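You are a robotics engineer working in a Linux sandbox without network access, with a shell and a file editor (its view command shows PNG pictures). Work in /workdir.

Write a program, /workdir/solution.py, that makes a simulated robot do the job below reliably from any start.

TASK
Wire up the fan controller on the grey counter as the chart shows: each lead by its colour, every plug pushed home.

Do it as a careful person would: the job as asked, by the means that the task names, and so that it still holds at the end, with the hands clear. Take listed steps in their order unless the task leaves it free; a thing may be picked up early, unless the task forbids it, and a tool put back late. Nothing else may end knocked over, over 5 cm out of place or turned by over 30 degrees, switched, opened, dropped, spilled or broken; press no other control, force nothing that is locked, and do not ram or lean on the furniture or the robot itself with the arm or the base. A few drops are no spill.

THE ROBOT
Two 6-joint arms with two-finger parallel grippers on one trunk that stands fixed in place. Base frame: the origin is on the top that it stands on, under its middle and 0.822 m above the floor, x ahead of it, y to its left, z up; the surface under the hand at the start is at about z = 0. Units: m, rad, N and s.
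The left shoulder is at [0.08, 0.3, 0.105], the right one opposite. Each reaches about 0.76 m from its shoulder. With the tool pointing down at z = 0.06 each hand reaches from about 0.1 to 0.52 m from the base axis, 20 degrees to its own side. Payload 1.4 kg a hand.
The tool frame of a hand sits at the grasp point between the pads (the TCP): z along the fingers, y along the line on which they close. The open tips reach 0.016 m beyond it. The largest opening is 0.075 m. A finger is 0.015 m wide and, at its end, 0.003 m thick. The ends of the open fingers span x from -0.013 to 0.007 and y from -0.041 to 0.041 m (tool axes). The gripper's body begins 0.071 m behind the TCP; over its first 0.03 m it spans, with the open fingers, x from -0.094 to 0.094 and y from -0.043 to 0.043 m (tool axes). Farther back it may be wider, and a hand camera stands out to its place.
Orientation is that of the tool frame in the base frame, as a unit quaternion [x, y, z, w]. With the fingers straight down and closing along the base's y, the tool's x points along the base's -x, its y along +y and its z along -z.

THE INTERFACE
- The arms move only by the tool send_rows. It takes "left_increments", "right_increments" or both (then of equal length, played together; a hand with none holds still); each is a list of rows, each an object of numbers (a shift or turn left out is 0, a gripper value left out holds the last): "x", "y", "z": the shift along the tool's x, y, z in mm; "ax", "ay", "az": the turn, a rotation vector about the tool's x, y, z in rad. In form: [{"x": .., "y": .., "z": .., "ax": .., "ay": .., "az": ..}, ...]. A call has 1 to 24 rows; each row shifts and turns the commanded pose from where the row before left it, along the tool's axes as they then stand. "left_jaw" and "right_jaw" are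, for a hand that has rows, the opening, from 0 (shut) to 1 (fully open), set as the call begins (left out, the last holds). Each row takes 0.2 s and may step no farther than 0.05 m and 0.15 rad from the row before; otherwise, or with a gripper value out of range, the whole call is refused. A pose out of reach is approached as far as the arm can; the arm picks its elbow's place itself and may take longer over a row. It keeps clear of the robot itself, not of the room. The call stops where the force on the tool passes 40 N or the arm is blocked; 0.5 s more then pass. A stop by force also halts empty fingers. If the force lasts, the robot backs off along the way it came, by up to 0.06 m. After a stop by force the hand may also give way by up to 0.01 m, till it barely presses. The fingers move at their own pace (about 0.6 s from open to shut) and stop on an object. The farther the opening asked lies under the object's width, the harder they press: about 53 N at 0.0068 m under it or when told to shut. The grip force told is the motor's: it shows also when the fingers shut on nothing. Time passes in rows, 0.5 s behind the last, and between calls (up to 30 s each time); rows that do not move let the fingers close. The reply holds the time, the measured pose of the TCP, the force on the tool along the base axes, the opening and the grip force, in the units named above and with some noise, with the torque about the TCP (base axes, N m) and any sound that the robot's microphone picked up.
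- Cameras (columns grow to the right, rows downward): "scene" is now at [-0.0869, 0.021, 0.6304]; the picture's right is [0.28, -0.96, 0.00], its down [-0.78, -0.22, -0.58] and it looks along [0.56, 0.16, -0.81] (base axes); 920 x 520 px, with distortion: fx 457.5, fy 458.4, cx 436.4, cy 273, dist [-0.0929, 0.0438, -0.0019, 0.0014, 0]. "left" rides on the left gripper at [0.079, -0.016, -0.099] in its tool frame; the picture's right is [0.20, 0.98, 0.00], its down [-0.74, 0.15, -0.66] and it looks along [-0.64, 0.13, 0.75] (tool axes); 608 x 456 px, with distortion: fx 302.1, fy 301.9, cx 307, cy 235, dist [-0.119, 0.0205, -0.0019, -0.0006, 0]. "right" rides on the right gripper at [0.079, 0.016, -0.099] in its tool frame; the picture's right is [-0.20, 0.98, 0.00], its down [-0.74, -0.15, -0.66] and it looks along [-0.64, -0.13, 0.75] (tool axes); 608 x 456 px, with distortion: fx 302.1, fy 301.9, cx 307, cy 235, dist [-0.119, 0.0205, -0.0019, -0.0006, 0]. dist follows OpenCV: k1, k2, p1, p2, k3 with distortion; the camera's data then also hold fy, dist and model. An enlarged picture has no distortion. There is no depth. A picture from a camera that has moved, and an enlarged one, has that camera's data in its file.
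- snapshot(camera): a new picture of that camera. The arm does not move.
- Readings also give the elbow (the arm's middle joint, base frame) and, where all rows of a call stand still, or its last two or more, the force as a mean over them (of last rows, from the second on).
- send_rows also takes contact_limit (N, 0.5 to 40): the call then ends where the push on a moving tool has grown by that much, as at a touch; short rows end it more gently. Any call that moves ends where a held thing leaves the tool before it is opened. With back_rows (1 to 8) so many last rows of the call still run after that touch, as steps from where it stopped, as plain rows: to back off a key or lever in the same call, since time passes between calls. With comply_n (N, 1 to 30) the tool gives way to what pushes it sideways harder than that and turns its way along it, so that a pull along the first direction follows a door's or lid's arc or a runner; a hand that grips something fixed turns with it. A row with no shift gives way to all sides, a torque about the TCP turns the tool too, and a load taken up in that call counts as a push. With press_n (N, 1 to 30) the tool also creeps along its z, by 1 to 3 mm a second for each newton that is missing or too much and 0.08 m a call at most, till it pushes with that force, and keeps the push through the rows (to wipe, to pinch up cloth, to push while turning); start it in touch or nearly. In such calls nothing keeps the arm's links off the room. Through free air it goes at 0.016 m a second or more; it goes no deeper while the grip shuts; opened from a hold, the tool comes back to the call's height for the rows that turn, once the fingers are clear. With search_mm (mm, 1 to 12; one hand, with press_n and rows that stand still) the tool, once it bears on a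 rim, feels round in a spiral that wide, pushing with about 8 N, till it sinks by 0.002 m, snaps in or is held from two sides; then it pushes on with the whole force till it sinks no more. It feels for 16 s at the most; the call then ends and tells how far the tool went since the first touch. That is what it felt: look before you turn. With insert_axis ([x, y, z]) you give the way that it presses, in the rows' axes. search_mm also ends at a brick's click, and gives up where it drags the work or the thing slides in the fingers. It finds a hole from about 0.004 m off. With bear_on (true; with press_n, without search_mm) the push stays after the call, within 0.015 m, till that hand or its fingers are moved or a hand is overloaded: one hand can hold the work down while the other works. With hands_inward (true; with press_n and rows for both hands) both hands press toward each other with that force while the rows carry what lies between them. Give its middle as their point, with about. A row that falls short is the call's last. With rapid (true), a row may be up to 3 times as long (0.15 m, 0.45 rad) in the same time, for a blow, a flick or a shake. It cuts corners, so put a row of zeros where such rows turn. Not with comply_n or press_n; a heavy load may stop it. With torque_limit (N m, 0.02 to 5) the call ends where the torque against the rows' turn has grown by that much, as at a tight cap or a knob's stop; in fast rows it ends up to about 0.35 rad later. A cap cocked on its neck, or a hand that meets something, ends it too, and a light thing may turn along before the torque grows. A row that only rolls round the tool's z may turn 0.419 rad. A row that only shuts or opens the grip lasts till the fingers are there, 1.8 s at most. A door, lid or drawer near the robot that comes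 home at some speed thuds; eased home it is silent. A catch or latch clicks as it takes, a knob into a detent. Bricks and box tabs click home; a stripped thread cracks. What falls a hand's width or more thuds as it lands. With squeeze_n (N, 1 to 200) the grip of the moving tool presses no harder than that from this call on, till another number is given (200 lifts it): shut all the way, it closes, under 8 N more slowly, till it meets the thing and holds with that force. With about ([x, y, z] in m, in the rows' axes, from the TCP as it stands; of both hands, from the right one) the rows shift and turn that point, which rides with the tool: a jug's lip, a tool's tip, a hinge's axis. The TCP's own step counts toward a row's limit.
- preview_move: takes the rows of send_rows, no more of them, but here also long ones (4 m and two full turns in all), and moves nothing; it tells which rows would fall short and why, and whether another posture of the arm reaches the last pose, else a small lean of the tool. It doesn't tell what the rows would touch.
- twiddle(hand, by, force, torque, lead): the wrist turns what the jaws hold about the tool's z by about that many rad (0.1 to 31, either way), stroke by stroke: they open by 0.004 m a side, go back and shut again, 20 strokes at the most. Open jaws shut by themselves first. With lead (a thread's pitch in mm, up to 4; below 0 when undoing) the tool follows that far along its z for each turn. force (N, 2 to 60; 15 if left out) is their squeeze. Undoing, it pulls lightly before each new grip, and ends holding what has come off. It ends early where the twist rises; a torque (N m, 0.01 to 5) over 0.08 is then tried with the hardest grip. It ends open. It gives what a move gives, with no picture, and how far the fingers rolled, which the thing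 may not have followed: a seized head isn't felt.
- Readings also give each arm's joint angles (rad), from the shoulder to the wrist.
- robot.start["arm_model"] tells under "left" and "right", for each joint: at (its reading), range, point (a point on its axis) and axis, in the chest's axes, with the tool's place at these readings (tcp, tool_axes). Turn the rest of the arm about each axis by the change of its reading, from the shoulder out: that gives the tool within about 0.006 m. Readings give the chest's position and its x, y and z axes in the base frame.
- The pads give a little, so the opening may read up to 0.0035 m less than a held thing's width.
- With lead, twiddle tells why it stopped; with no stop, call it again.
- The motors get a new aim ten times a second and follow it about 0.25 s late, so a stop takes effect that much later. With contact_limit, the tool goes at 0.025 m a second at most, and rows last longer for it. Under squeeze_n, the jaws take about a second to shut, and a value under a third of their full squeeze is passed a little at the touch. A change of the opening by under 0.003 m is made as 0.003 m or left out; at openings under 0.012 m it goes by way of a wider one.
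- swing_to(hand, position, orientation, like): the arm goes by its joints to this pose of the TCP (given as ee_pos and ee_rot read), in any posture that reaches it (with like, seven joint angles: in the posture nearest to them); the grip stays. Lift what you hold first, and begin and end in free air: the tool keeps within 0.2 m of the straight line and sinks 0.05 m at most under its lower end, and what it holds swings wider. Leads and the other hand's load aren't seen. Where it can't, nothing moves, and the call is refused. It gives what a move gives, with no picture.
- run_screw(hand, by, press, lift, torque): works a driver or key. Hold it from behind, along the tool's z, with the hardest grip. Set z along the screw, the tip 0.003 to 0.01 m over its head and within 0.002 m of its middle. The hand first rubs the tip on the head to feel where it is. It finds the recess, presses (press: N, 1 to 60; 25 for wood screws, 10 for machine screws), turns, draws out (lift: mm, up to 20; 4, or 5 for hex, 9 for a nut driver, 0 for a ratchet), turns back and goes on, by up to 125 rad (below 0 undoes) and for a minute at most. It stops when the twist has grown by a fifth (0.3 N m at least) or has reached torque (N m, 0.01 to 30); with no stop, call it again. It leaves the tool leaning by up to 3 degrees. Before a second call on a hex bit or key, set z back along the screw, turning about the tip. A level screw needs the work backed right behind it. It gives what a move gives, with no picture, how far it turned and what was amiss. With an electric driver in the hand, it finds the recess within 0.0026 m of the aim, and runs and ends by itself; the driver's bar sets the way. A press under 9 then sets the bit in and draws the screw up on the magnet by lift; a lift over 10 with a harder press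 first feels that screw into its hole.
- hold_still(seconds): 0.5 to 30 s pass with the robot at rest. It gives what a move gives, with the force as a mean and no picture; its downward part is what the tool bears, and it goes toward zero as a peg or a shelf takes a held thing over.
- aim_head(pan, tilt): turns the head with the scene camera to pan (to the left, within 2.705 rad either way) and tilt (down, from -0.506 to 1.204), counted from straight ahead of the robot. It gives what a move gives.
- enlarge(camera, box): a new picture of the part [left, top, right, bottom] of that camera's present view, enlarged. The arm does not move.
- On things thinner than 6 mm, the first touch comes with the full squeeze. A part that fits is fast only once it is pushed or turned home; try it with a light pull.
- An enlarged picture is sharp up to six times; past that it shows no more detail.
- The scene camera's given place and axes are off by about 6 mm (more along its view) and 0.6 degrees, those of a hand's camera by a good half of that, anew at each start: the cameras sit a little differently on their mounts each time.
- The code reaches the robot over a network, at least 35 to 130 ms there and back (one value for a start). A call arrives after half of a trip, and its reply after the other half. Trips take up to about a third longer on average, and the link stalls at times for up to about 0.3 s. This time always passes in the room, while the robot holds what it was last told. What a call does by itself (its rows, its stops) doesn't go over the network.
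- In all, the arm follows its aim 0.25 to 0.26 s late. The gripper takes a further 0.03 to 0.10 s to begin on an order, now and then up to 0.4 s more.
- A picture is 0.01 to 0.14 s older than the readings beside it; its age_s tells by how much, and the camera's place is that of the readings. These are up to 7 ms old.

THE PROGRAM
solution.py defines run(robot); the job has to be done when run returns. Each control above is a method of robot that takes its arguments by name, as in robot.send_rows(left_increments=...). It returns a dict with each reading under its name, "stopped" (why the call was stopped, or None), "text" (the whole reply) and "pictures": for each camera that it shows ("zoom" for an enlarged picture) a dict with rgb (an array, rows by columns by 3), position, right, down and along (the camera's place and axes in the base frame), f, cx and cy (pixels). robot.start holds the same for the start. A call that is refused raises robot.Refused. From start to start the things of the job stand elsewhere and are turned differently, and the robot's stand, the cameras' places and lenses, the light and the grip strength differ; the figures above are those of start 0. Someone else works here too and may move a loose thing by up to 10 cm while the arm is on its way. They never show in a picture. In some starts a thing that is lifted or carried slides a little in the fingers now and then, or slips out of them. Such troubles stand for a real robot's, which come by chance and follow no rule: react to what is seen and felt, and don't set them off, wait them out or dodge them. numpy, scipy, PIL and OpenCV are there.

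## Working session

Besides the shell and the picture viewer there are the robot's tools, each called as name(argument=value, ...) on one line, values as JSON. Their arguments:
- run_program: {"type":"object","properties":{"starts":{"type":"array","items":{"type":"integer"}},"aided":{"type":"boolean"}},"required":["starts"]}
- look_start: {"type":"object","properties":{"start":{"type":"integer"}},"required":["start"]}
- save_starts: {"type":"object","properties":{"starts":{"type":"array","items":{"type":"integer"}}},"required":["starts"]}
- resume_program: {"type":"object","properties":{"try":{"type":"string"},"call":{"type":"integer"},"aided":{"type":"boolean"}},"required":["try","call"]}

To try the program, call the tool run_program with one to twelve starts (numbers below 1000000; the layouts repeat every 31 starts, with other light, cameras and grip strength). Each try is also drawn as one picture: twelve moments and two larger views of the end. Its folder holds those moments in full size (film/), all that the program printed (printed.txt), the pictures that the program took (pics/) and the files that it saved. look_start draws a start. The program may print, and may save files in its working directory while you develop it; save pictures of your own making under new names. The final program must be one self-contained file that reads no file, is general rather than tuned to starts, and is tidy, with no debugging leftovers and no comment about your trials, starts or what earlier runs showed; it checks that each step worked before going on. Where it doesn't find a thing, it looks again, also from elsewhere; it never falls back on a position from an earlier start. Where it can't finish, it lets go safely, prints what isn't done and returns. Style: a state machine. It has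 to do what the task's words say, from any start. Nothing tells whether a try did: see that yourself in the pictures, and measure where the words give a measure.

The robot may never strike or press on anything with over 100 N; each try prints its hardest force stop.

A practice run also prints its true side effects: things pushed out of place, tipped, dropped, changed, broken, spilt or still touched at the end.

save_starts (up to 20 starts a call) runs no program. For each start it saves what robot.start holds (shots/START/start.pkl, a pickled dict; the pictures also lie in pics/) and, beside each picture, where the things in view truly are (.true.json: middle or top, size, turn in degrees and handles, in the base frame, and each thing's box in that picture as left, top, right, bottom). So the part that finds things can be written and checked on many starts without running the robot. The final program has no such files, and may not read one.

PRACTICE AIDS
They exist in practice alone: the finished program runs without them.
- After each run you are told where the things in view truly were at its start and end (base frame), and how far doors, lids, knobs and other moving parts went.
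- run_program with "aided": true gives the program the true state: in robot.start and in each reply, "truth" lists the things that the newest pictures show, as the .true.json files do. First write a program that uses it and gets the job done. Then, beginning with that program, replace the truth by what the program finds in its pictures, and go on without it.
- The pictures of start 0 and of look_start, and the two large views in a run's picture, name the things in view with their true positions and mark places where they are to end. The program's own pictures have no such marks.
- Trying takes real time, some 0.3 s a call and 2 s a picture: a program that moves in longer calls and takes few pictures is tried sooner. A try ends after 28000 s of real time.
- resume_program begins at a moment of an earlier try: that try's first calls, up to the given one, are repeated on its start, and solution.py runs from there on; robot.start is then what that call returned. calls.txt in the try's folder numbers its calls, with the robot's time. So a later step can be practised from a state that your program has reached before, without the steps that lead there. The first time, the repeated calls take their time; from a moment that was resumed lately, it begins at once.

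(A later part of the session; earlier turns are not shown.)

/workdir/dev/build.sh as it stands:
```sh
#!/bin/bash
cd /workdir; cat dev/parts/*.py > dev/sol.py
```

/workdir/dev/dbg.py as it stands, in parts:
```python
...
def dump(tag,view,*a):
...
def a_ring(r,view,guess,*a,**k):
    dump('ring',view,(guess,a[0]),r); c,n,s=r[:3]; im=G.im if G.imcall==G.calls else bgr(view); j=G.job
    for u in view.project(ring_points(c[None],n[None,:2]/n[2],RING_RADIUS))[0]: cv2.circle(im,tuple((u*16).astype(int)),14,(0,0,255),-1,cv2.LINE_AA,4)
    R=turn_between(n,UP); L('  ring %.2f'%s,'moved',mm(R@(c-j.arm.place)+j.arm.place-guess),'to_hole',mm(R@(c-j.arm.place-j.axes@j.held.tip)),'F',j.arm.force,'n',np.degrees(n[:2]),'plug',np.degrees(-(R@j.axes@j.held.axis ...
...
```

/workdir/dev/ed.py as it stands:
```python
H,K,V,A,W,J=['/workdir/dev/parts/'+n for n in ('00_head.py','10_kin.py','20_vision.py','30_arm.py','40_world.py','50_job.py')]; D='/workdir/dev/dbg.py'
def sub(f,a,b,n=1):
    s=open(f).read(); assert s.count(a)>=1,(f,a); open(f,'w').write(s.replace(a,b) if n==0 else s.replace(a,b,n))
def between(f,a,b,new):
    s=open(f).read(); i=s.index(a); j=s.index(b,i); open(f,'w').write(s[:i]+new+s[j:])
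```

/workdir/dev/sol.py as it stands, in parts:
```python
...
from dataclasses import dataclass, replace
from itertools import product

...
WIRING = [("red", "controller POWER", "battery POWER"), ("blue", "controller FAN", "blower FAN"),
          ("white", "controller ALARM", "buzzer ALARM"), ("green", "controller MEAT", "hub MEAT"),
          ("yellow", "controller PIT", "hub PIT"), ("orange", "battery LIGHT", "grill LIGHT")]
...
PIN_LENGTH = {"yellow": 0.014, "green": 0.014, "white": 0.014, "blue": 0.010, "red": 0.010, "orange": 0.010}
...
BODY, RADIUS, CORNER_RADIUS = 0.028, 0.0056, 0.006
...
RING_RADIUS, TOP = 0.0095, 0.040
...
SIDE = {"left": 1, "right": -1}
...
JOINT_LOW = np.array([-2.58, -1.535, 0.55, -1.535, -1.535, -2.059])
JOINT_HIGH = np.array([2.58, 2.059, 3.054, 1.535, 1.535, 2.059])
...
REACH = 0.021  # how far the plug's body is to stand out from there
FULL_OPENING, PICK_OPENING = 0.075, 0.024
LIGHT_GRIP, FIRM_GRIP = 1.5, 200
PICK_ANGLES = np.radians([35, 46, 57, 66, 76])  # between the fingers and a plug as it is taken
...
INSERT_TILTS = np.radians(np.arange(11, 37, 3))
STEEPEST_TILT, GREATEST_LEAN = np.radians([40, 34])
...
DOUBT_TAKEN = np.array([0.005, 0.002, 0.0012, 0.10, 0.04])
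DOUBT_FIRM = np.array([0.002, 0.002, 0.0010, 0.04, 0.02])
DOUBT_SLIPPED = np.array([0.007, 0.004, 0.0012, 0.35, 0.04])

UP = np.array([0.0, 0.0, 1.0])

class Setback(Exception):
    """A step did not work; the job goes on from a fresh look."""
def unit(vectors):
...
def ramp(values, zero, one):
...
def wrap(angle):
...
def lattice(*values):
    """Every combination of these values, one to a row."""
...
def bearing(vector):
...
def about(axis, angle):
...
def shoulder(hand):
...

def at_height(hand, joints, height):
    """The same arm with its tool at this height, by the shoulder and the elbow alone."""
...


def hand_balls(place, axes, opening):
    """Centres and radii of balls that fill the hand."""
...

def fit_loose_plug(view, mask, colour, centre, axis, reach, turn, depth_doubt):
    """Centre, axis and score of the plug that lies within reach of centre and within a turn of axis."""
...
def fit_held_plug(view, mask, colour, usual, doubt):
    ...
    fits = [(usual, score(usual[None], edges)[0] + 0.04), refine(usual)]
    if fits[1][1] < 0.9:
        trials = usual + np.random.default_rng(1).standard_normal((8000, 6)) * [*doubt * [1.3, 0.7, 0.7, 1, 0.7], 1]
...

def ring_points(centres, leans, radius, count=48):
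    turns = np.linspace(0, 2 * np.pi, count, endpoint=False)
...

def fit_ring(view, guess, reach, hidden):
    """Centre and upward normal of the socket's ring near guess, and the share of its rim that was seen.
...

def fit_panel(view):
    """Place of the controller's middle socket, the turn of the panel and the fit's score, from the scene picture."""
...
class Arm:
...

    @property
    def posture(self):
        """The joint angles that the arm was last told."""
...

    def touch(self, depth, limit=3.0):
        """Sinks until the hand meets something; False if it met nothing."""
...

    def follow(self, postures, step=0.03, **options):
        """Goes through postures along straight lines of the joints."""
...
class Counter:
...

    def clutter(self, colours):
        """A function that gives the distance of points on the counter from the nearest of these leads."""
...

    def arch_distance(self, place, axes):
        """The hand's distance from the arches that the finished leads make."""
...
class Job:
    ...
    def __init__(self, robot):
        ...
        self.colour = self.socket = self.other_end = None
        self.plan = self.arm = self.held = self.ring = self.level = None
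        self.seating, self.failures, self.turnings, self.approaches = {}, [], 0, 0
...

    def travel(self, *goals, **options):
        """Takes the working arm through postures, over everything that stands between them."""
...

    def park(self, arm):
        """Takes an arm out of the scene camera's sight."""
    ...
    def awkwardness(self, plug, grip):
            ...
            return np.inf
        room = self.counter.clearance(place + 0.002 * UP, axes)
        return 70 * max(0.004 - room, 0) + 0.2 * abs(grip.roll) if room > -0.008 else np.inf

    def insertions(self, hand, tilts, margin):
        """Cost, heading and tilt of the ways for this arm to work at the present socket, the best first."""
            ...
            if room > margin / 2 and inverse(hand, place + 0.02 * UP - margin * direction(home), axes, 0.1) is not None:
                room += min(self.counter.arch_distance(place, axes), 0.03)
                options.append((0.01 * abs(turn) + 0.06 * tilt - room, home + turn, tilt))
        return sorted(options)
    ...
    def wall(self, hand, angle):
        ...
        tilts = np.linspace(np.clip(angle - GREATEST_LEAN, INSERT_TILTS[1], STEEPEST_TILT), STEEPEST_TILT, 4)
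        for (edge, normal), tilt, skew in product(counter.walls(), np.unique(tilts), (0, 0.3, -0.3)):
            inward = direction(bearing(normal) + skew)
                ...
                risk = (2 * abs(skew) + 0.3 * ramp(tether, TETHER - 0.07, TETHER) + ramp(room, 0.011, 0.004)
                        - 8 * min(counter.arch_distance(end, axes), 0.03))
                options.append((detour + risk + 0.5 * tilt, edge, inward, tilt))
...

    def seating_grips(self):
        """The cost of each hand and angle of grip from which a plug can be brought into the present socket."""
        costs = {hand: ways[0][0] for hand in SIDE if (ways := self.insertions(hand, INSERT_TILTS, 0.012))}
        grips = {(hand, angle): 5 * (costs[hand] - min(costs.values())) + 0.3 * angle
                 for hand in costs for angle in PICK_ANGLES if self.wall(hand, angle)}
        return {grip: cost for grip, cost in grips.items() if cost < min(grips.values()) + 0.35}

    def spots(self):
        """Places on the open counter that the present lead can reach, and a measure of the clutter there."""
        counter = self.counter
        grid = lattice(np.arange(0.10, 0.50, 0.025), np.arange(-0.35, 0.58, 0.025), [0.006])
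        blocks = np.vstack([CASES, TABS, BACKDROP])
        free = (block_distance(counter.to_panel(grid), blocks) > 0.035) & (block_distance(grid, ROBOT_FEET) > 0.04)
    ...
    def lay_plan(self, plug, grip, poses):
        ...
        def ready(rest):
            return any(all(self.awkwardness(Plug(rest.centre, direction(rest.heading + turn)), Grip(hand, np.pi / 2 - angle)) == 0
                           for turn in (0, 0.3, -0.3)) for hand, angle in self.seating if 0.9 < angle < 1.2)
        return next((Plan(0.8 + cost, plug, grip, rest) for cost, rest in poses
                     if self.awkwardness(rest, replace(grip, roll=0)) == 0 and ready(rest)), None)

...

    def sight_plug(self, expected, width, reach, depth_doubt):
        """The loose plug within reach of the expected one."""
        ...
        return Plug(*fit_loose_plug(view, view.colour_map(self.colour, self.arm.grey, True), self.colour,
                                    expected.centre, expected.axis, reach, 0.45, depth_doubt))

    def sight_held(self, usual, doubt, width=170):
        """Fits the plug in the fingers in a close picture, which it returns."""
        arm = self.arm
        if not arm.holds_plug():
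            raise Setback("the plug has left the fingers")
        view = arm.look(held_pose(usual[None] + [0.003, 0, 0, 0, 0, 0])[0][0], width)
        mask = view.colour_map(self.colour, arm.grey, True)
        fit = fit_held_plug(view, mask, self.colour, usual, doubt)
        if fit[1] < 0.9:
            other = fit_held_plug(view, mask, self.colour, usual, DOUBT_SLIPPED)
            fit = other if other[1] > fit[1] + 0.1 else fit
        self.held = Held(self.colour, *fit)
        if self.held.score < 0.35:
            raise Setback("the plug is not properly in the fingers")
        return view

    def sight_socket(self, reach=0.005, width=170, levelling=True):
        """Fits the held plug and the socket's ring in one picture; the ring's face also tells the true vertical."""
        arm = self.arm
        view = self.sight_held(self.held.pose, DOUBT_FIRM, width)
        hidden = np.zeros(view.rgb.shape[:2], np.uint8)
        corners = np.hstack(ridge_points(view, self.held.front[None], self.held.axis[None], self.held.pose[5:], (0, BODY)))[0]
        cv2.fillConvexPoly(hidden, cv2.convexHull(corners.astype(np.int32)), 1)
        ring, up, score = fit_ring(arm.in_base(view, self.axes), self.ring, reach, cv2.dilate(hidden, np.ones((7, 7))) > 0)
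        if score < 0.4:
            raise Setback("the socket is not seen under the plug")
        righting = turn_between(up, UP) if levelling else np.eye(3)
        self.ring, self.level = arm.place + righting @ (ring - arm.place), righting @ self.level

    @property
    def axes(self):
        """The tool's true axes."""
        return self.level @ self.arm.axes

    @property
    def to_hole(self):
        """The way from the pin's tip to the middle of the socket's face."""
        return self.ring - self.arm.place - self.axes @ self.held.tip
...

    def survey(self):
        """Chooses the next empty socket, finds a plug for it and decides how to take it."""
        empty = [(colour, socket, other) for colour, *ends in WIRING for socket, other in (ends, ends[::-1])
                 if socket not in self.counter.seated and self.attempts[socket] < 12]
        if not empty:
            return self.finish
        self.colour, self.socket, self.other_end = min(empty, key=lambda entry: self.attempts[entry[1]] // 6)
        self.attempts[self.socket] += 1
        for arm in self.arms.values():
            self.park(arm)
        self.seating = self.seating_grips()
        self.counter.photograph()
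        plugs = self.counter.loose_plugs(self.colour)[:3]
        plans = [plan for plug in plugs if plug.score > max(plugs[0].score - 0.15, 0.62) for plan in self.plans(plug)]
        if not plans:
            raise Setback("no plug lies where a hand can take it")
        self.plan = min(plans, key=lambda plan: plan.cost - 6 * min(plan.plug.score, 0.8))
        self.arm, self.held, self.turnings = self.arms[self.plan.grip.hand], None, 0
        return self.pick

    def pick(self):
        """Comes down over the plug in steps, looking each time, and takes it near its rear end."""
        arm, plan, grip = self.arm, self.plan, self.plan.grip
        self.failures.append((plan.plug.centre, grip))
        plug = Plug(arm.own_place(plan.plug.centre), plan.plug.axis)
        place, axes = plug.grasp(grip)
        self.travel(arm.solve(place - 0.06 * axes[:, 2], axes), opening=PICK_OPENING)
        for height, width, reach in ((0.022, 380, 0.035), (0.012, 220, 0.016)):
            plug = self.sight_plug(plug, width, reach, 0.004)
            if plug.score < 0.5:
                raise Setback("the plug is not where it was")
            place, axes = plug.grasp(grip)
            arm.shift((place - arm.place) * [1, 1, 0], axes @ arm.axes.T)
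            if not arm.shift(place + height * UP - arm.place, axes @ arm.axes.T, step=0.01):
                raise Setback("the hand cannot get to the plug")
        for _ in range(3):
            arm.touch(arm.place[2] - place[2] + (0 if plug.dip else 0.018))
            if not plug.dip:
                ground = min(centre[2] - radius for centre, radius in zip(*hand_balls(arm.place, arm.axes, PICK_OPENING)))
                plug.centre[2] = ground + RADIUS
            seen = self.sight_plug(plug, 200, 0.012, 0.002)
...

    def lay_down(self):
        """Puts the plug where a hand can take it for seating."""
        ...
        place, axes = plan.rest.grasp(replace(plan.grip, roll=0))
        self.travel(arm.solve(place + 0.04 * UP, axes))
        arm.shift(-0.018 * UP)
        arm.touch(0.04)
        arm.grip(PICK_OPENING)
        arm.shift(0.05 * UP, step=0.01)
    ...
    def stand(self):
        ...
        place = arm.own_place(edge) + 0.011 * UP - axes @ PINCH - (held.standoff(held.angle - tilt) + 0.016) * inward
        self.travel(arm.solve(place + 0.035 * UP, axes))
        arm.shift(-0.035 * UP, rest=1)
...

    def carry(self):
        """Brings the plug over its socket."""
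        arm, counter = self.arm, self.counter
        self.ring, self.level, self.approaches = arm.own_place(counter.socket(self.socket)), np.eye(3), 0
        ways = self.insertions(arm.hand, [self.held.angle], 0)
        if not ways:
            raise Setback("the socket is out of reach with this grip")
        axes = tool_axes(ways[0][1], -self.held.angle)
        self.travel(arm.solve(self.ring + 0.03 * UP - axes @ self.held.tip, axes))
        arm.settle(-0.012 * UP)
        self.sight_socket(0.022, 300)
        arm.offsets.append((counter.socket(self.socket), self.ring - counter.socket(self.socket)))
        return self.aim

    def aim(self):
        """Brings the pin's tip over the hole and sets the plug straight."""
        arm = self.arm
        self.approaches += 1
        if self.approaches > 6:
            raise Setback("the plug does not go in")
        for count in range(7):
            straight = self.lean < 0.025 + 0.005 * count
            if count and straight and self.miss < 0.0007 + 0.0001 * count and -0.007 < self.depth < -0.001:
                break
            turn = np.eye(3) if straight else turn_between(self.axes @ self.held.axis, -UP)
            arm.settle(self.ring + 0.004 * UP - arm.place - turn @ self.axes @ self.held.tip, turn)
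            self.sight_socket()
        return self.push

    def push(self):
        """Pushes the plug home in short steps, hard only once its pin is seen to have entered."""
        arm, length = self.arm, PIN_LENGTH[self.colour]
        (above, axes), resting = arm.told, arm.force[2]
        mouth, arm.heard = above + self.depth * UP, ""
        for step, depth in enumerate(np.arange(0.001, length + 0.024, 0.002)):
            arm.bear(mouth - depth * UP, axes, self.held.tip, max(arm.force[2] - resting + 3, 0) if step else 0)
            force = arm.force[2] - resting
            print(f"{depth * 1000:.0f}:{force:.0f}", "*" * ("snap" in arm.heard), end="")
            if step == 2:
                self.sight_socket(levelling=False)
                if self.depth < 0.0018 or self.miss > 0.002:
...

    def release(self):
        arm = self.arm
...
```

View /workdir/view/m0.png

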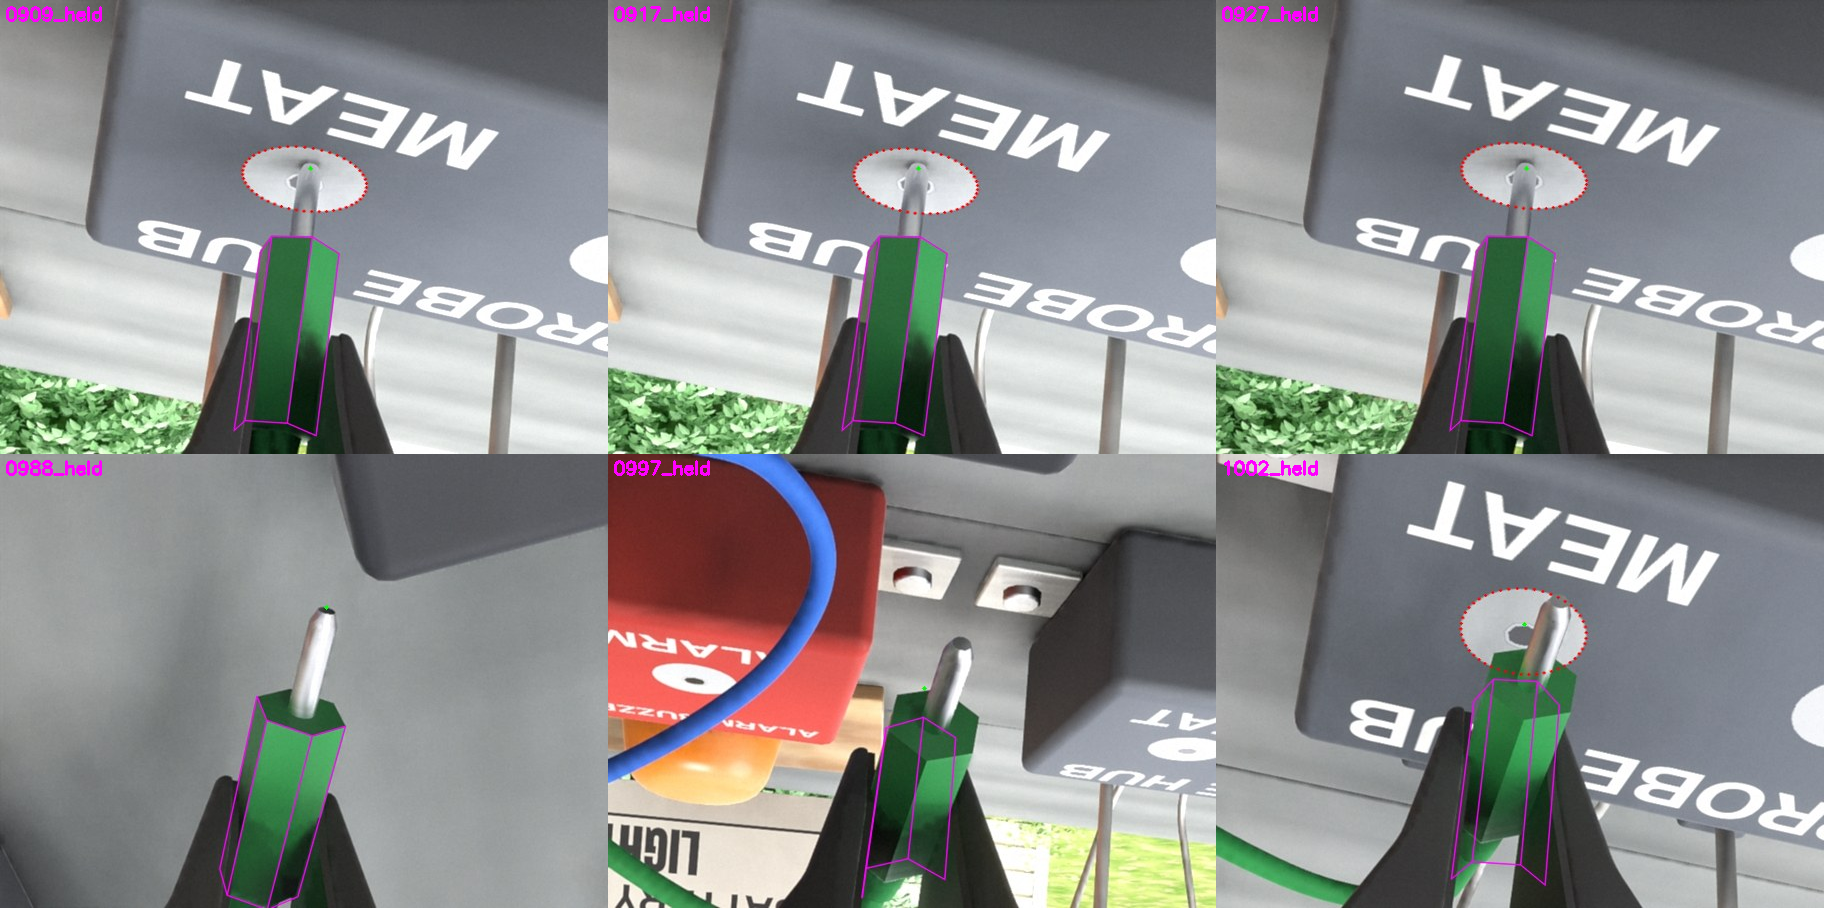

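```bash
cd /workdir
python - <<'E'
import sys; sys.path.insert(0,'dev')
from ed import *
sub(H,'FULL_OPENING, PICK_OPENING = 0.075, 0.024','FULL_OPENING, PICK_OPENING = 0.075, 0.020')
sub(H,'from itertools import product','from itertools import permutations, product')
sub(H,"DOUBT_SLIPPED = np.array([0.007, 0.004, 0.0012, 0.35, 0.04])","DOUBT_SLIPPED = np.array([0.007, 0.005, 0.0012, 0.60, 0.04])")
between(K,'def at_height','def hand_balls','''def moved(hand, joints, place):
    """The same arm with its tool at this place, by the shoulder and the elbow alone."""
    joints = joints.copy()
    for _ in range(6):
        slopes = jacobian(hand, joints, np.zeros(3))[:, :3]
        joints[:3] += np.clip(np.linalg.lstsq(slopes, place - forward(hand, joints)[0], rcond=None)[0], -0.3, 0.3)
        joints = np.clip(joints, JOINT_LOW + 0.02, JOINT_HIGH - 0.02)
    return joints


def at_height(hand, joints, height):
    return moved(hand, joints, np.array([*forward(hand, joints)[0][:2], height]))


def along(postures, count):
    """Postures at even steps along the straight lines of the joints through these ones."""
    return [start + (end - start) * part / count for start, end in zip(postures, postures[1:])
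            for part in range(count)] + [postures[-1]]


''')
sub(K,'def along(postures','def steps_through(postures')
between(W,'    def arch_distance','@@@END' ,'') if False else None
s=open(W).read(); i=s.index('    def arch_distance'); open(W,'w').write(s[:i]+'''    def arch_distance(self, points, finishing=None):
        """How far points are from the upright planes in which the finished leads arch, and one that is being finished."""
        distance = np.ones(len(points))
        for _, *ends in WIRING:
            if set(ends) <= {*self.seated, finishing}:
                start, end = (self.socket(name)[:2] for name in ends)
                part = np.clip((points[:, :2] - start) @ (end - start) / norm(end - start) ** 2, 0, 1)
                distance = np.minimum(distance, norm(points[:, :2] - start - part[:, None] * (end - start), axis=1))
        return distance

    def intrusion(self, place, axes, finishing=None):
        """How much of the hand (0 to 1) is among those arches; a lead that is pushed over stays bent."""
        centres, radii = hand_balls(place, axes, PICK_OPENING)
        return ramp(self.arch_distance(centres, finishing) - radii, 0.05, 0).mean()

    def route(self, hand, start, end):
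        """Postures from one to another, round the front of the finished leads and as low as clears everything."""
        def cost(corners):
            poses = [forward(hand, joints) for joints in steps_through(corners, 8)]
            return sum(norm(place - before[0]) * (1 + 15 * self.intrusion(place, axes))
                       for before, (place, axes) in zip(poses, poses[1:]))

        front = [self.to_base([-0.13, y, 0.1]) for y in (-0.24, -0.1, 0.04, 0.18)]
        options = [[start, *(moved(hand, start + (end - start) * (index + 1) / (count + 1), place)
                             for index, place in enumerate(places)), end]
                   for count in range(3) for places in permutations(front, count)]
        level = steps_through(min(options, key=cost), 6)
        for height in (0.08, 0.11, 0.14, 0.17, 0.20):
            way = [at_height(hand, joints, height) for joints in level]
            if all(self.clearance(*forward(hand, joints)) > 0.025 for joints in way[1:-1]):
                break
        return [*way, end]
''')
sub(W,'    def clutter(','''    def still_seated(self, name):
        """Whether the lead's colour shows where that socket's plug should stand."""
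        body = self.socket(name) + lattice([-0.003, 0.003], [-0.003, 0, 0.003], np.linspace(0.002, 0.026, 7))
        part = self.view.around(body[0], 60)
        return sample(part.colour_map(self.seated[name], self.grey), part.project(body[None])).mean() > 0.3

    def clutter(''')
# ring priors
sub(V,'def ring_points(centres, leans, radius','def ring_points(centres, leans, radius') 
between(V,'def fit_ring','def fit_panel','''def fit_ring(view, guess, radius, doubt, hidden):
    """Centre and upward normal of the socket's ring near guess, and the share of its rim that was seen.

    doubt tells how far off the guess may be across the view, along it and in lean; hidden marks the held plug's pixels.
    """
    edges = view.edge_map(0.02) * ~hidden[..., None]
    blue = np.log(cv2.GaussianBlur(view.rgb[..., 2], (0, 0), 1.5) + 20)
    basis = np.vstack([view.axes[:2], unit(guess - view.origin)])
    reach, depth, lean = doubt

    def score(trials, edges, gap):
        centres, leans = guess + trials[:, :3] @ basis, trials[:, 3:]
        rim, inner, outer = (view.project(ring_points(centres, leans, radius + shift)) for shift in (0, -gap, gap))
        tangent = unit(np.roll(rim, -1, axis=1) - np.roll(rim, 1, axis=1))
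        brighter = ramp(sample(blue, inner) - sample(blue, outer), 0, 0.05)
        seen = (edge_support(edges, rim - tangent, rim + tangent, 1) * (0.3 + 0.7 * brighter)).mean(axis=1)
        return seen - 0.02 * ((trials[:, 2:] / [depth, lean, lean]) ** 2).sum(axis=1)

    span = np.arange(-reach, reach, 0.0007)
    grid = lattice(span, span, [-depth, 0, depth] if depth > 0.01 else [0], [0], [0])
    wide = widen(edges, 0.0006 * view.scale(guess))
    scores = np.concatenate([score(part, wide, 0.0015) for part in np.array_split(grid, 1 + len(grid) // 8000)])
    spread, fits = np.array([0.0005, 0.0005, depth / 2, lean / 2, lean / 2]), []
    for _ in range(3):
        pose = grid[scores.argmax()]
        scores[norm(grid[:, :2] - pose[:2], axis=1) < 0.004] = -1
        pose, _ = climb(lambda t: score(t, wide, 0.0012), pose, spread, 6, 120)
        fits.append(climb(lambda t: score(t, edges, 0.0008), pose, 0.4 * spread, 10, 120))
        if fits[-1][1] > 0.6:
            break
    pose, value = max(fits, key=lambda fit: fit[1])
    return guess + pose[:3] @ basis, unit(np.array([*pose[3:], 1])), value


''')
sub(H,'UP = np.array','''# How far off a socket's ring may be from where it is expected: across the view, along it and in lean.
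RING_SOUGHT, RING_NEARED, RING_KNOWN = (0.026, 0.015, 0.14), (0.007, 0.006, 0.04), (0.007, 0.002, 0.012)

UP = np.array''')
sub(V,'if fits[1][1] < 0.9:','if fits[1][1] < 0.75:')
# job
between(J,'    def travel','    def park','''    def travel(self, place, axes, **options):
        """Takes the working arm to a pose, clear of everything that stands on the way."""
        arm = self.arm
        way = self.counter.route(arm.hand, arm.posture, arm.solve(place, axes))
        if not arm.follow(way[1:] if arm.parked else way, **options):
            raise Setback("the arm was stopped on its way")

''')
sub(J,'''        room = self.counter.clearance(place + 0.002 * UP, axes)
        return 70 * max(0.004 - room, 0) + 0.2 * abs(grip.roll) if room > -0.008 else np.inf''','''        room = self.counter.clearance(place + 0.002 * UP, axes)
        if room < -0.008:
            return np.inf
        return 70 * max(0.004 - room, 0) + 0.2 * abs(grip.roll) + self.counter.intrusion(place, axes)''')
sub(J,'''                room += min(self.counter.arch_distance(place, axes), 0.03)
                options.append((0.01 * abs(turn) + 0.06 * tilt - room, home + turn, tilt))''','''                intrusion = self.counter.intrusion(place, axes, self.socket)
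                options.append((0.01 * abs(turn) + 0.06 * tilt + 0.06 * intrusion - room, home + turn, tilt))''')
sub(J,'- 8 * min(counter.arch_distance(end, axes), 0.03))','+ counter.intrusion(end, axes) + 0.5 * counter.intrusion(end, axes, self.socket))')
sub(J,"        for (edge, normal), tilt, skew","        if angle > STEEPEST_TILT + GREATEST_LEAN + 0.15:\n            return None\n        for (edge, normal), tilt, skew")
between(J,'    def seating_grips','    def spots','''    def seating_grips(self):
        """The cost of each hand and angle of grip from which a plug can be brought into the present socket."""
        grips, socket = {}, self.counter.socket(self.socket)
        for hand in SIDE:
            if ways := self.insertions(hand, INSERT_TILTS, 0.012):
                crossing = ramp(self.counter.arch_distance(np.linspace(socket, shoulder(hand), 30)).min(), 0.045, 0.035)
                grips |= {(hand, angle): 5 * ways[0][0] + crossing + 0.3 * angle
                          for angle in PICK_ANGLES if self.wall(hand, angle)}
        least = min(grips.values(), default=0)
        return {grip: 0.2 + cost - least for grip, cost in grips.items() if cost < least + 0.35}

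''')
sub(J,'Grip(hand, np.pi / 2 - angle)) == 0','Grip(hand, np.pi / 2 - angle)) < 0.05')
sub(J,'if self.awkwardness(rest, replace(grip, roll=0)) == 0 and','if self.awkwardness(rest, replace(grip, roll=0)) < 0.05 and')
between(J,'    def sight_held','    @property\n    def axes','''    def sight_held(self, usual, doubt, width=170):
        """Fits the plug in the fingers in a close picture, which it returns."""
        arm = self.arm
        if not arm.holds_plug():
            raise Setback("the plug has left the fingers")
        view = arm.look(held_pose(usual[None] + [0.003, 0, 0, 0, 0, 0])[0][0], width)
        mask = view.colour_map(self.colour, arm.grey, True)
        fit = fit_held_plug(view, mask, self.colour, usual, doubt)
        if fit[1] < (self.held.score - 0.12 if self.held else 0.8):
            other = fit_held_plug(view, mask, self.colour, usual, DOUBT_SLIPPED)
            fit = other if other[1] > fit[1] + 0.1 else fit
        self.held = Held(self.colour, *fit)
        if self.held.score < 0.5:
            raise Setback("the plug is not properly in the fingers")
        return view

    def sight_socket(self, doubt, width=170):
        """Fits the held plug and the socket's ring in one picture; the ring's face also tells the true vertical."""
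        view = self.sight_held(self.held.pose, DOUBT_FIRM, width)
        arm, held = self.arm, self.held
        hidden = np.zeros(view.rgb.shape[:2], np.uint8)
        corners = np.hstack(ridge_points(view, held.front[None], held.axis[None], held.pose[5:], (0, BODY)))[0]
        cv2.fillConvexPoly(hidden, cv2.convexHull(corners.astype(np.int32)), 1)
        ring, up, score = fit_ring(arm.in_base(view, self.axes), self.ring, self.ring_radius, doubt,
                                   cv2.dilate(hidden, np.ones((7, 7))) > 0)
        if score < 0.3:
            raise Setback("the socket is not seen under the plug")
        righting = turn_between(up, UP)
        self.ring, self.level = arm.place + righting @ (ring - arm.place), righting @ self.level

    def gauge_ring(self):
        """Corrects the ring's distance from the camera while the pin's tip rests on it."""
        camera = self.arm.place + self.axes @ self.arm.lens.origin
        scale = np.clip(1 + self.depth / (camera - self.ring)[2], 0.95, 1.05)
        self.ring, self.ring_radius = camera + scale * (self.ring - camera), scale * self.ring_radius

''')
sub(J,'self.held = self.ring = self.level','self.held = self.ring = self.ring_radius = self.level')
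between(J,'    def survey','    def lay_down','''    def survey(self):
        """Sees which plugs are in their sockets, chooses the next empty one and finds a plug for it."""
        counter = self.counter
        for arm in self.arms.values():
            self.park(arm)
        counter.photograph()
        for name in [name for name in counter.seated if not counter.still_seated(name)]:
            print(f"The plug in {name} has come out.")
            del counter.seated[name]
        empty = [(colour, socket, other) for colour, *ends in WIRING for socket, other in (ends, ends[::-1])
                 if socket not in counter.seated and self.attempts[socket] < 12]
        if not empty:
            return self.finish
        self.colour, self.socket, self.other_end = min(empty, key=lambda entry: self.attempts[entry[1]] // 8)
        self.attempts[self.socket] += 1
        self.seating = self.seating_grips()
        plugs = counter.loose_plugs(self.colour)[:3]
        return self.choose([plug for plug in plugs if plug.score > max(plugs[0].score - 0.15, 0.62)])

    def choose(self, plugs):
        """Decides which of these plugs to take, and how."""
        plans = [plan for plug in plugs for plan in self.plans(plug)]
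        if not plans:
            raise Setback("no plug lies where a hand can take it")
        self.plan = min(plans, key=lambda plan: plan.cost - 6 * min(plan.plug.score, 0.8))
        self.arm, self.held, self.turnings = self.arms[self.plan.grip.hand], None, 0
        for arm in self.arms.values():
            if arm is not self.arm:
                self.park(arm)
        return self.pick

    def pick(self):
        """Comes down over the plug in steps, looking each time, and takes it near its rear end."""
        arm, planned, grip = self.arm, self.plan.plug, self.plan.grip
        plug = Plug(arm.own_place(planned.centre), planned.axis)
        place, axes = plug.grasp(grip)
        self.travel(place - 0.06 * axes[:, 2], axes, opening=PICK_OPENING)
        plug = self.sight_plug(plug, 400, 0.05, 0.9, 0.005)
        if plug.score > 0.63 and plug.axis @ planned.axis < 0.95 and planned.score < 1:
            return self.choose([Plug(plug.centre + planned.centre - arm.own_place(planned.centre), plug.axis)])
        self.failures.append((planned.centre, grip))
        for height in (0.022, 0.012):
            if plug.score < 0.63:
                raise Setback("the plug is not where it was")
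            place, axes = plug.grasp(grip)
            above = arm.told[0] + (place - arm.place) * [1, 1, 0], axes @ arm.axes.T @ arm.told[1]
            if not arm.play([above, (above[0] + (place[2] + height - arm.place[2]) * UP, above[1])], 0.012):
                raise Setback("the hand cannot get to the plug")
            if height > 0.02:
                plug = self.sight_plug(plug, 220, 0.016, 0.4, 0.004)
        for _ in range(3):
            arm.shift(place - arm.place - 0.003 * UP, step=0.004, rest=1)
            seen = self.sight_plug(plug, 200, 0.01, 0.3, 0.002)
            plug = seen if seen.score > 0.6 else plug
            place, axes = plug.grasp(grip)
            error = place - arm.place
            if (abs(error @ plug.axis) < 0.003 and norm(error[:2]) < 0.005 and error[2] > -0.004
                    and abs(axes[:, 1] @ arm.axes[:, 0]) < 0.2):
                break
            if error[2] < -0.004:
                arm.grip(2 * PICK_OPENING)  # wipes aside what lies under a finger
            arm.shift(0.014 * UP)
            arm.shift((place - arm.place) * [1, 1, 0], about(2, wrap(bearing(axes[:, 1]) - bearing(arm.axes[:, 1]))),
                      opening=PICK_OPENING, rest=1)
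        arm.grip(0, squeeze_n=FIRM_GRIP)
        if not arm.holds_plug():
            raise Setback("the fingers missed the plug")
        if norm(offset := plug.centre - planned.centre) < 0.03:
            arm.offsets.append((planned.centre, offset))
        arm.shift(0.04 * UP, step=0.01)
        if self.plan.rest:
            return self.lay_down
        self.sight_held(np.array([REACH - 0.002, -0.002, 0, np.pi / 2 - grip.tilt - plug.dip, 0, 0]), DOUBT_TAKEN)
        return self.stand

''')
sub(J,'def sight_plug(self, expected, width, reach, depth_doubt)','def sight_plug(self, expected, width, reach, turn, depth_doubt)')
sub(J,'reach, 0.45, depth_doubt','reach, turn, depth_doubt')
sub(J,'''        self.travel(arm.solve(place + 0.04 * UP, axes))
        arm.shift(-0.018 * UP)
        arm.touch(0.04)
''','''        place = arm.own_place(place)
        self.travel(place + 0.04 * UP, axes)
        arm.shift(place + 0.002 * UP - arm.place, step=0.008, rest=1)
''')
sub(J,'self.travel(arm.solve(place + 0.035 * UP, axes))','self.travel(place + 0.035 * UP, axes)')
between(J,'    def carry','    def release','''    def carry(self):
        """Brings the plug over its socket."""
        arm, socket = self.arm, self.counter.socket(self.socket)
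        self.ring, self.ring_radius, self.level, self.approaches = arm.own_place(socket), RING_RADIUS, np.eye(3), 0
        ways = self.insertions(arm.hand, [self.held.angle], 0)
        if not ways:
            raise Setback("the socket is out of reach with this grip")
        axes = tool_axes(ways[0][1], -self.held.angle)
        self.travel(self.ring + 0.03 * UP - axes @ self.held.tip, axes)
        arm.settle(-0.012 * UP)
        self.sight_socket(RING_SOUGHT, 300)
        arm.offsets.append((socket, self.ring - socket))
        return self.aim

    def aim(self):
        """Brings the pin's tip over the hole and sets the plug straight; corrections shrink where the arm overshoots."""
        arm, gain, last = self.arm, 1.0, np.zeros(3)
        self.approaches += 1
        if self.approaches > 6:
            raise Setback("the plug does not go in")
        for count in range(7):
            straight = self.lean < 0.025 + 0.005 * count
            if count and straight and self.miss < 0.0008 + 0.0001 * count and -0.008 < self.depth < -0.001:
                break
            turn = np.eye(3) if straight else turn_between(self.axes @ self.held.axis, -UP)
            error = self.to_hole + 0.004 * UP
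            if error @ last < -0.3 * (last @ last):
                gain = max(0.6 * gain, 0.4)
            swing = (np.eye(3) - turn) @ self.axes @ self.held.tip
            arm.settle(gain * error + swing, turn)
            self.sight_socket(RING_KNOWN if count or self.approaches > 1 else RING_NEARED)
            last = error
        return self.push

    def push(self):
        """Pushes the plug home in short steps, hard only once its pin is seen to have entered."""
        arm, length = self.arm, PIN_LENGTH[self.colour]
        (above, axes), resting = arm.told, arm.force[2]
        mouth, arm.heard, force, entered = above + self.depth * UP, "", -3, None
        for depth in np.arange(0.001, length + 0.028, 0.002):
            arm.bear(mouth - depth * UP, axes, self.held.tip, max(force + 3, 0))
            force, snapped = arm.force[2] - resting, "snap" in arm.heard
            print(f"{depth * 1000:.0f}:{force:.0f}", "*" * snapped, end="")
            if arm.stopped or force > (15 if snapped else 23):
                arm.bear(mouth - (length - 0.002) * UP, axes, self.held.tip, 0)
                self.sight_socket(RING_KNOWN)
                if self.depth > length - (0.003 if snapped else 0.0012) and self.miss < 0.003:
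                    self.counter.seated[self.socket] = self.colour
                    print("home", self.socket)
                    return self.release
                if entered and self.depth < entered + 0.001:
                    self.gauge_ring()
                break
            if force > 11 and not snapped and not entered:
                self.sight_socket(RING_KNOWN)
                if self.depth < 0.0028 or self.miss > 0.003:
                    self.gauge_ring()
                    break
                entered = self.depth
        print("failed", self.socket, self.ring_radius)
        for rise in (0.001, 0.008, 0.014):
            arm.play([(above + rise * UP, axes)], 0.003, rest=2)
            self.sight_socket(RING_KNOWN)
            if self.depth < -0.002:
                break
        return self.aim if self.held.angle < STEEPEST_TILT + 0.1 else self.stand

''')
between(A,'    def touch','    def follow','')
sub(D,"dump('ring',view,(guess,a[0]),r)","dump('ring',view,(guess,*a[:2]),r)")
sub(D,"n[None,:2]/n[2],RING_RADIUS)","n[None,:2]/n[2],a[0])")
E
sh dev/build.sh; python /tmp/t10.py; grep -h "held" runs/03[67]_start0/log.txt | awk '{print $5}' | sort | uniq -c | tr '\n' ' '; grep -h -A1 "== stand white" runs/03[67]_start0/log.txt | head -0; grep -h -B2 "== stand white" runs/03[67]_start0/log.txt | grep held | cut -c1-80
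```

```text
[0.11 0.68 0.24]
(0.338, 0.13) conPO:l34567/r34567 batPO:r34567 conFA:l34567 bloFA:l34567 conAL:l34567 buzAL:l34567 conME:l34567 hubME:l34567 conPI:l34567 hubPI:l34567 batLI:r34567 griLI:r34567 0.47
(0.349, 0.236) conPO:l34567/r34567 batPO:l34567 conFA:l34567 bloFA:l34567 conAL:l34567 buzAL:l34567 conME:l34567 hubME:l34567 conPI:l34567 hubPI:l34567 batLI:r34567 griLI:r34567 0.27
(0.32, 0.225) conPO:l34567/r34567 batPO:l34567/r34567 conFA:l34567 bloFA:l34567 conAL:l34567 buzAL:l34567 conME:l34567 hubME:l34567 conPI:l34567 hubPI:l34567 batLI:r34567 griLI:r34567 0.32
(0.287, 0.13) conPO:l34567/r34567 batPO:l3456/r34567 conFA:l34567 bloFA:l34567 conAL:l34567 buzAL:l34567 conME:l34567 hubME:l34567 conPI:l34567 hubPI:l34567 batLI:r34567 griLI:r34567 0.65
(0.349, 0.123) conPO:l34567/r34567 batPO:r34567 conFA:l34567 bloFA:l34567 conAL:l34567 buzAL:l34567 conME:l34567 hubME:l34567 conPI:l34567 hubPI:l34567 batLI:r34567 griLI:r34567 0.43
(0.33, 0.19) conPO:l34567/r34567 batPO:l34567/r34567 conFA:l34567 bloFA:l34567 conAL:l34567 buzAL:l34567 conME:l34567 hubME:l34567 conPI:l34567 hubPI:l34567 batLI:r34567 griLI:r34567 0.36
      2 0.29       1 0.30       1 0.37       2 0.38       1 0.39       1 0.40       2 0.41      11 0.42      18 0.43      16 0.44       5 0.45       4 0.46       6 0.47       6 0.48       6 0.49       4 0.50       1 0.51       2 0.52       1 0.53       3 0.54       1 0.55       2 0.56       1 0.57       1 0.58       1 0.59       1 0.61       2 0.62       2 0.63       2 0.64       2 0.65       4 0.66       4 0.67       2 0.71       4 0.72       4 0.73       3 0.74       2 0.75       7 0.76      10 0.77      14 0.78      11 0.79      10 0.80       9 0.81       7 0.82      15 0.83       4 0.84       5 0.85      15 0.86       3 0.87       8 0.88       2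 0.89      14 0.90       6 0.91       3 0.92       9 0.93       5 0.94      11 0.95       4 0.96       9 0.97       1 0.98       3 0.99       2 1.00       3 1.01       5 1.02       2 1.03       1 1.04       1 1.05       1 1.06       2 1.07       1 1.09       1 1.12       1 1.13       1 send_  267  297  257   held 1.02 [16.5 -2.1  0.1] [56.7 -0.3  6.4]
 280  318  271   held 0.54 [17.7 -3.7  0.2] [32.  -0.   8.3]
 280  318  271   held 0.54 [17.8 -3.9  0.2] [32.2 -0.1  8.4]
 308  357  293   held 0.86 [22.7 -0.4  0.2] [ 72.    0.4 -27.2]
 308  357  293   held 0.93 [22.  -1.9 -0.1] [ 62.6   0.6 -27.7]
 337  393  311   held 0.95 [19.3  0.   0.1] [ 62.8   0.2 -27.8]
 350  413  323   held 0.61 [17.9  0.3  0.4] [ 30.4  -0.  -28.6]
 350  413  323   held 0.63 [17.5  1.5  0.5] [ 26.6  -0.4 -28.5]
 499  669  536   held 0.90 [19.1 -1.8  0.1] [57.4 -0.1  2.7]
 499  669  536   held 0.90 [19.1 -1.8  0.1] [57.5 -0.   2.7]
 513  691  562   held 0.89 [20.  -2.9  0.3] [34.7 -0.4  2.9]
 513  691  562   held 0.90 [20.  -3.6  0.2] [36.7 -0.2  2.9]
 581  789  658   held 0.48 [22.  -1.1 -0.2] [101.5   0.6   7.4]
 581  789  659   held 0.64 [15.4  1.  -1.1] [70.6  0.2  4.5]
 591  803  680   held 0.47 [ 6.3  1.  -1.7] [35.5 -0.1  1.7]
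 591  803  680   held 0.59 [ 8.4 -0.8 -1.3] [60.9  0.8 25.8]
 618  843  726   held 0.76 [24.5 -2.3  0.4] [ 80.8  -1.9 -19.3]
 618  843  726   held 0.77 [24.5 -2.9  0.3] [ 82.1  -1.6 -19. ]
```

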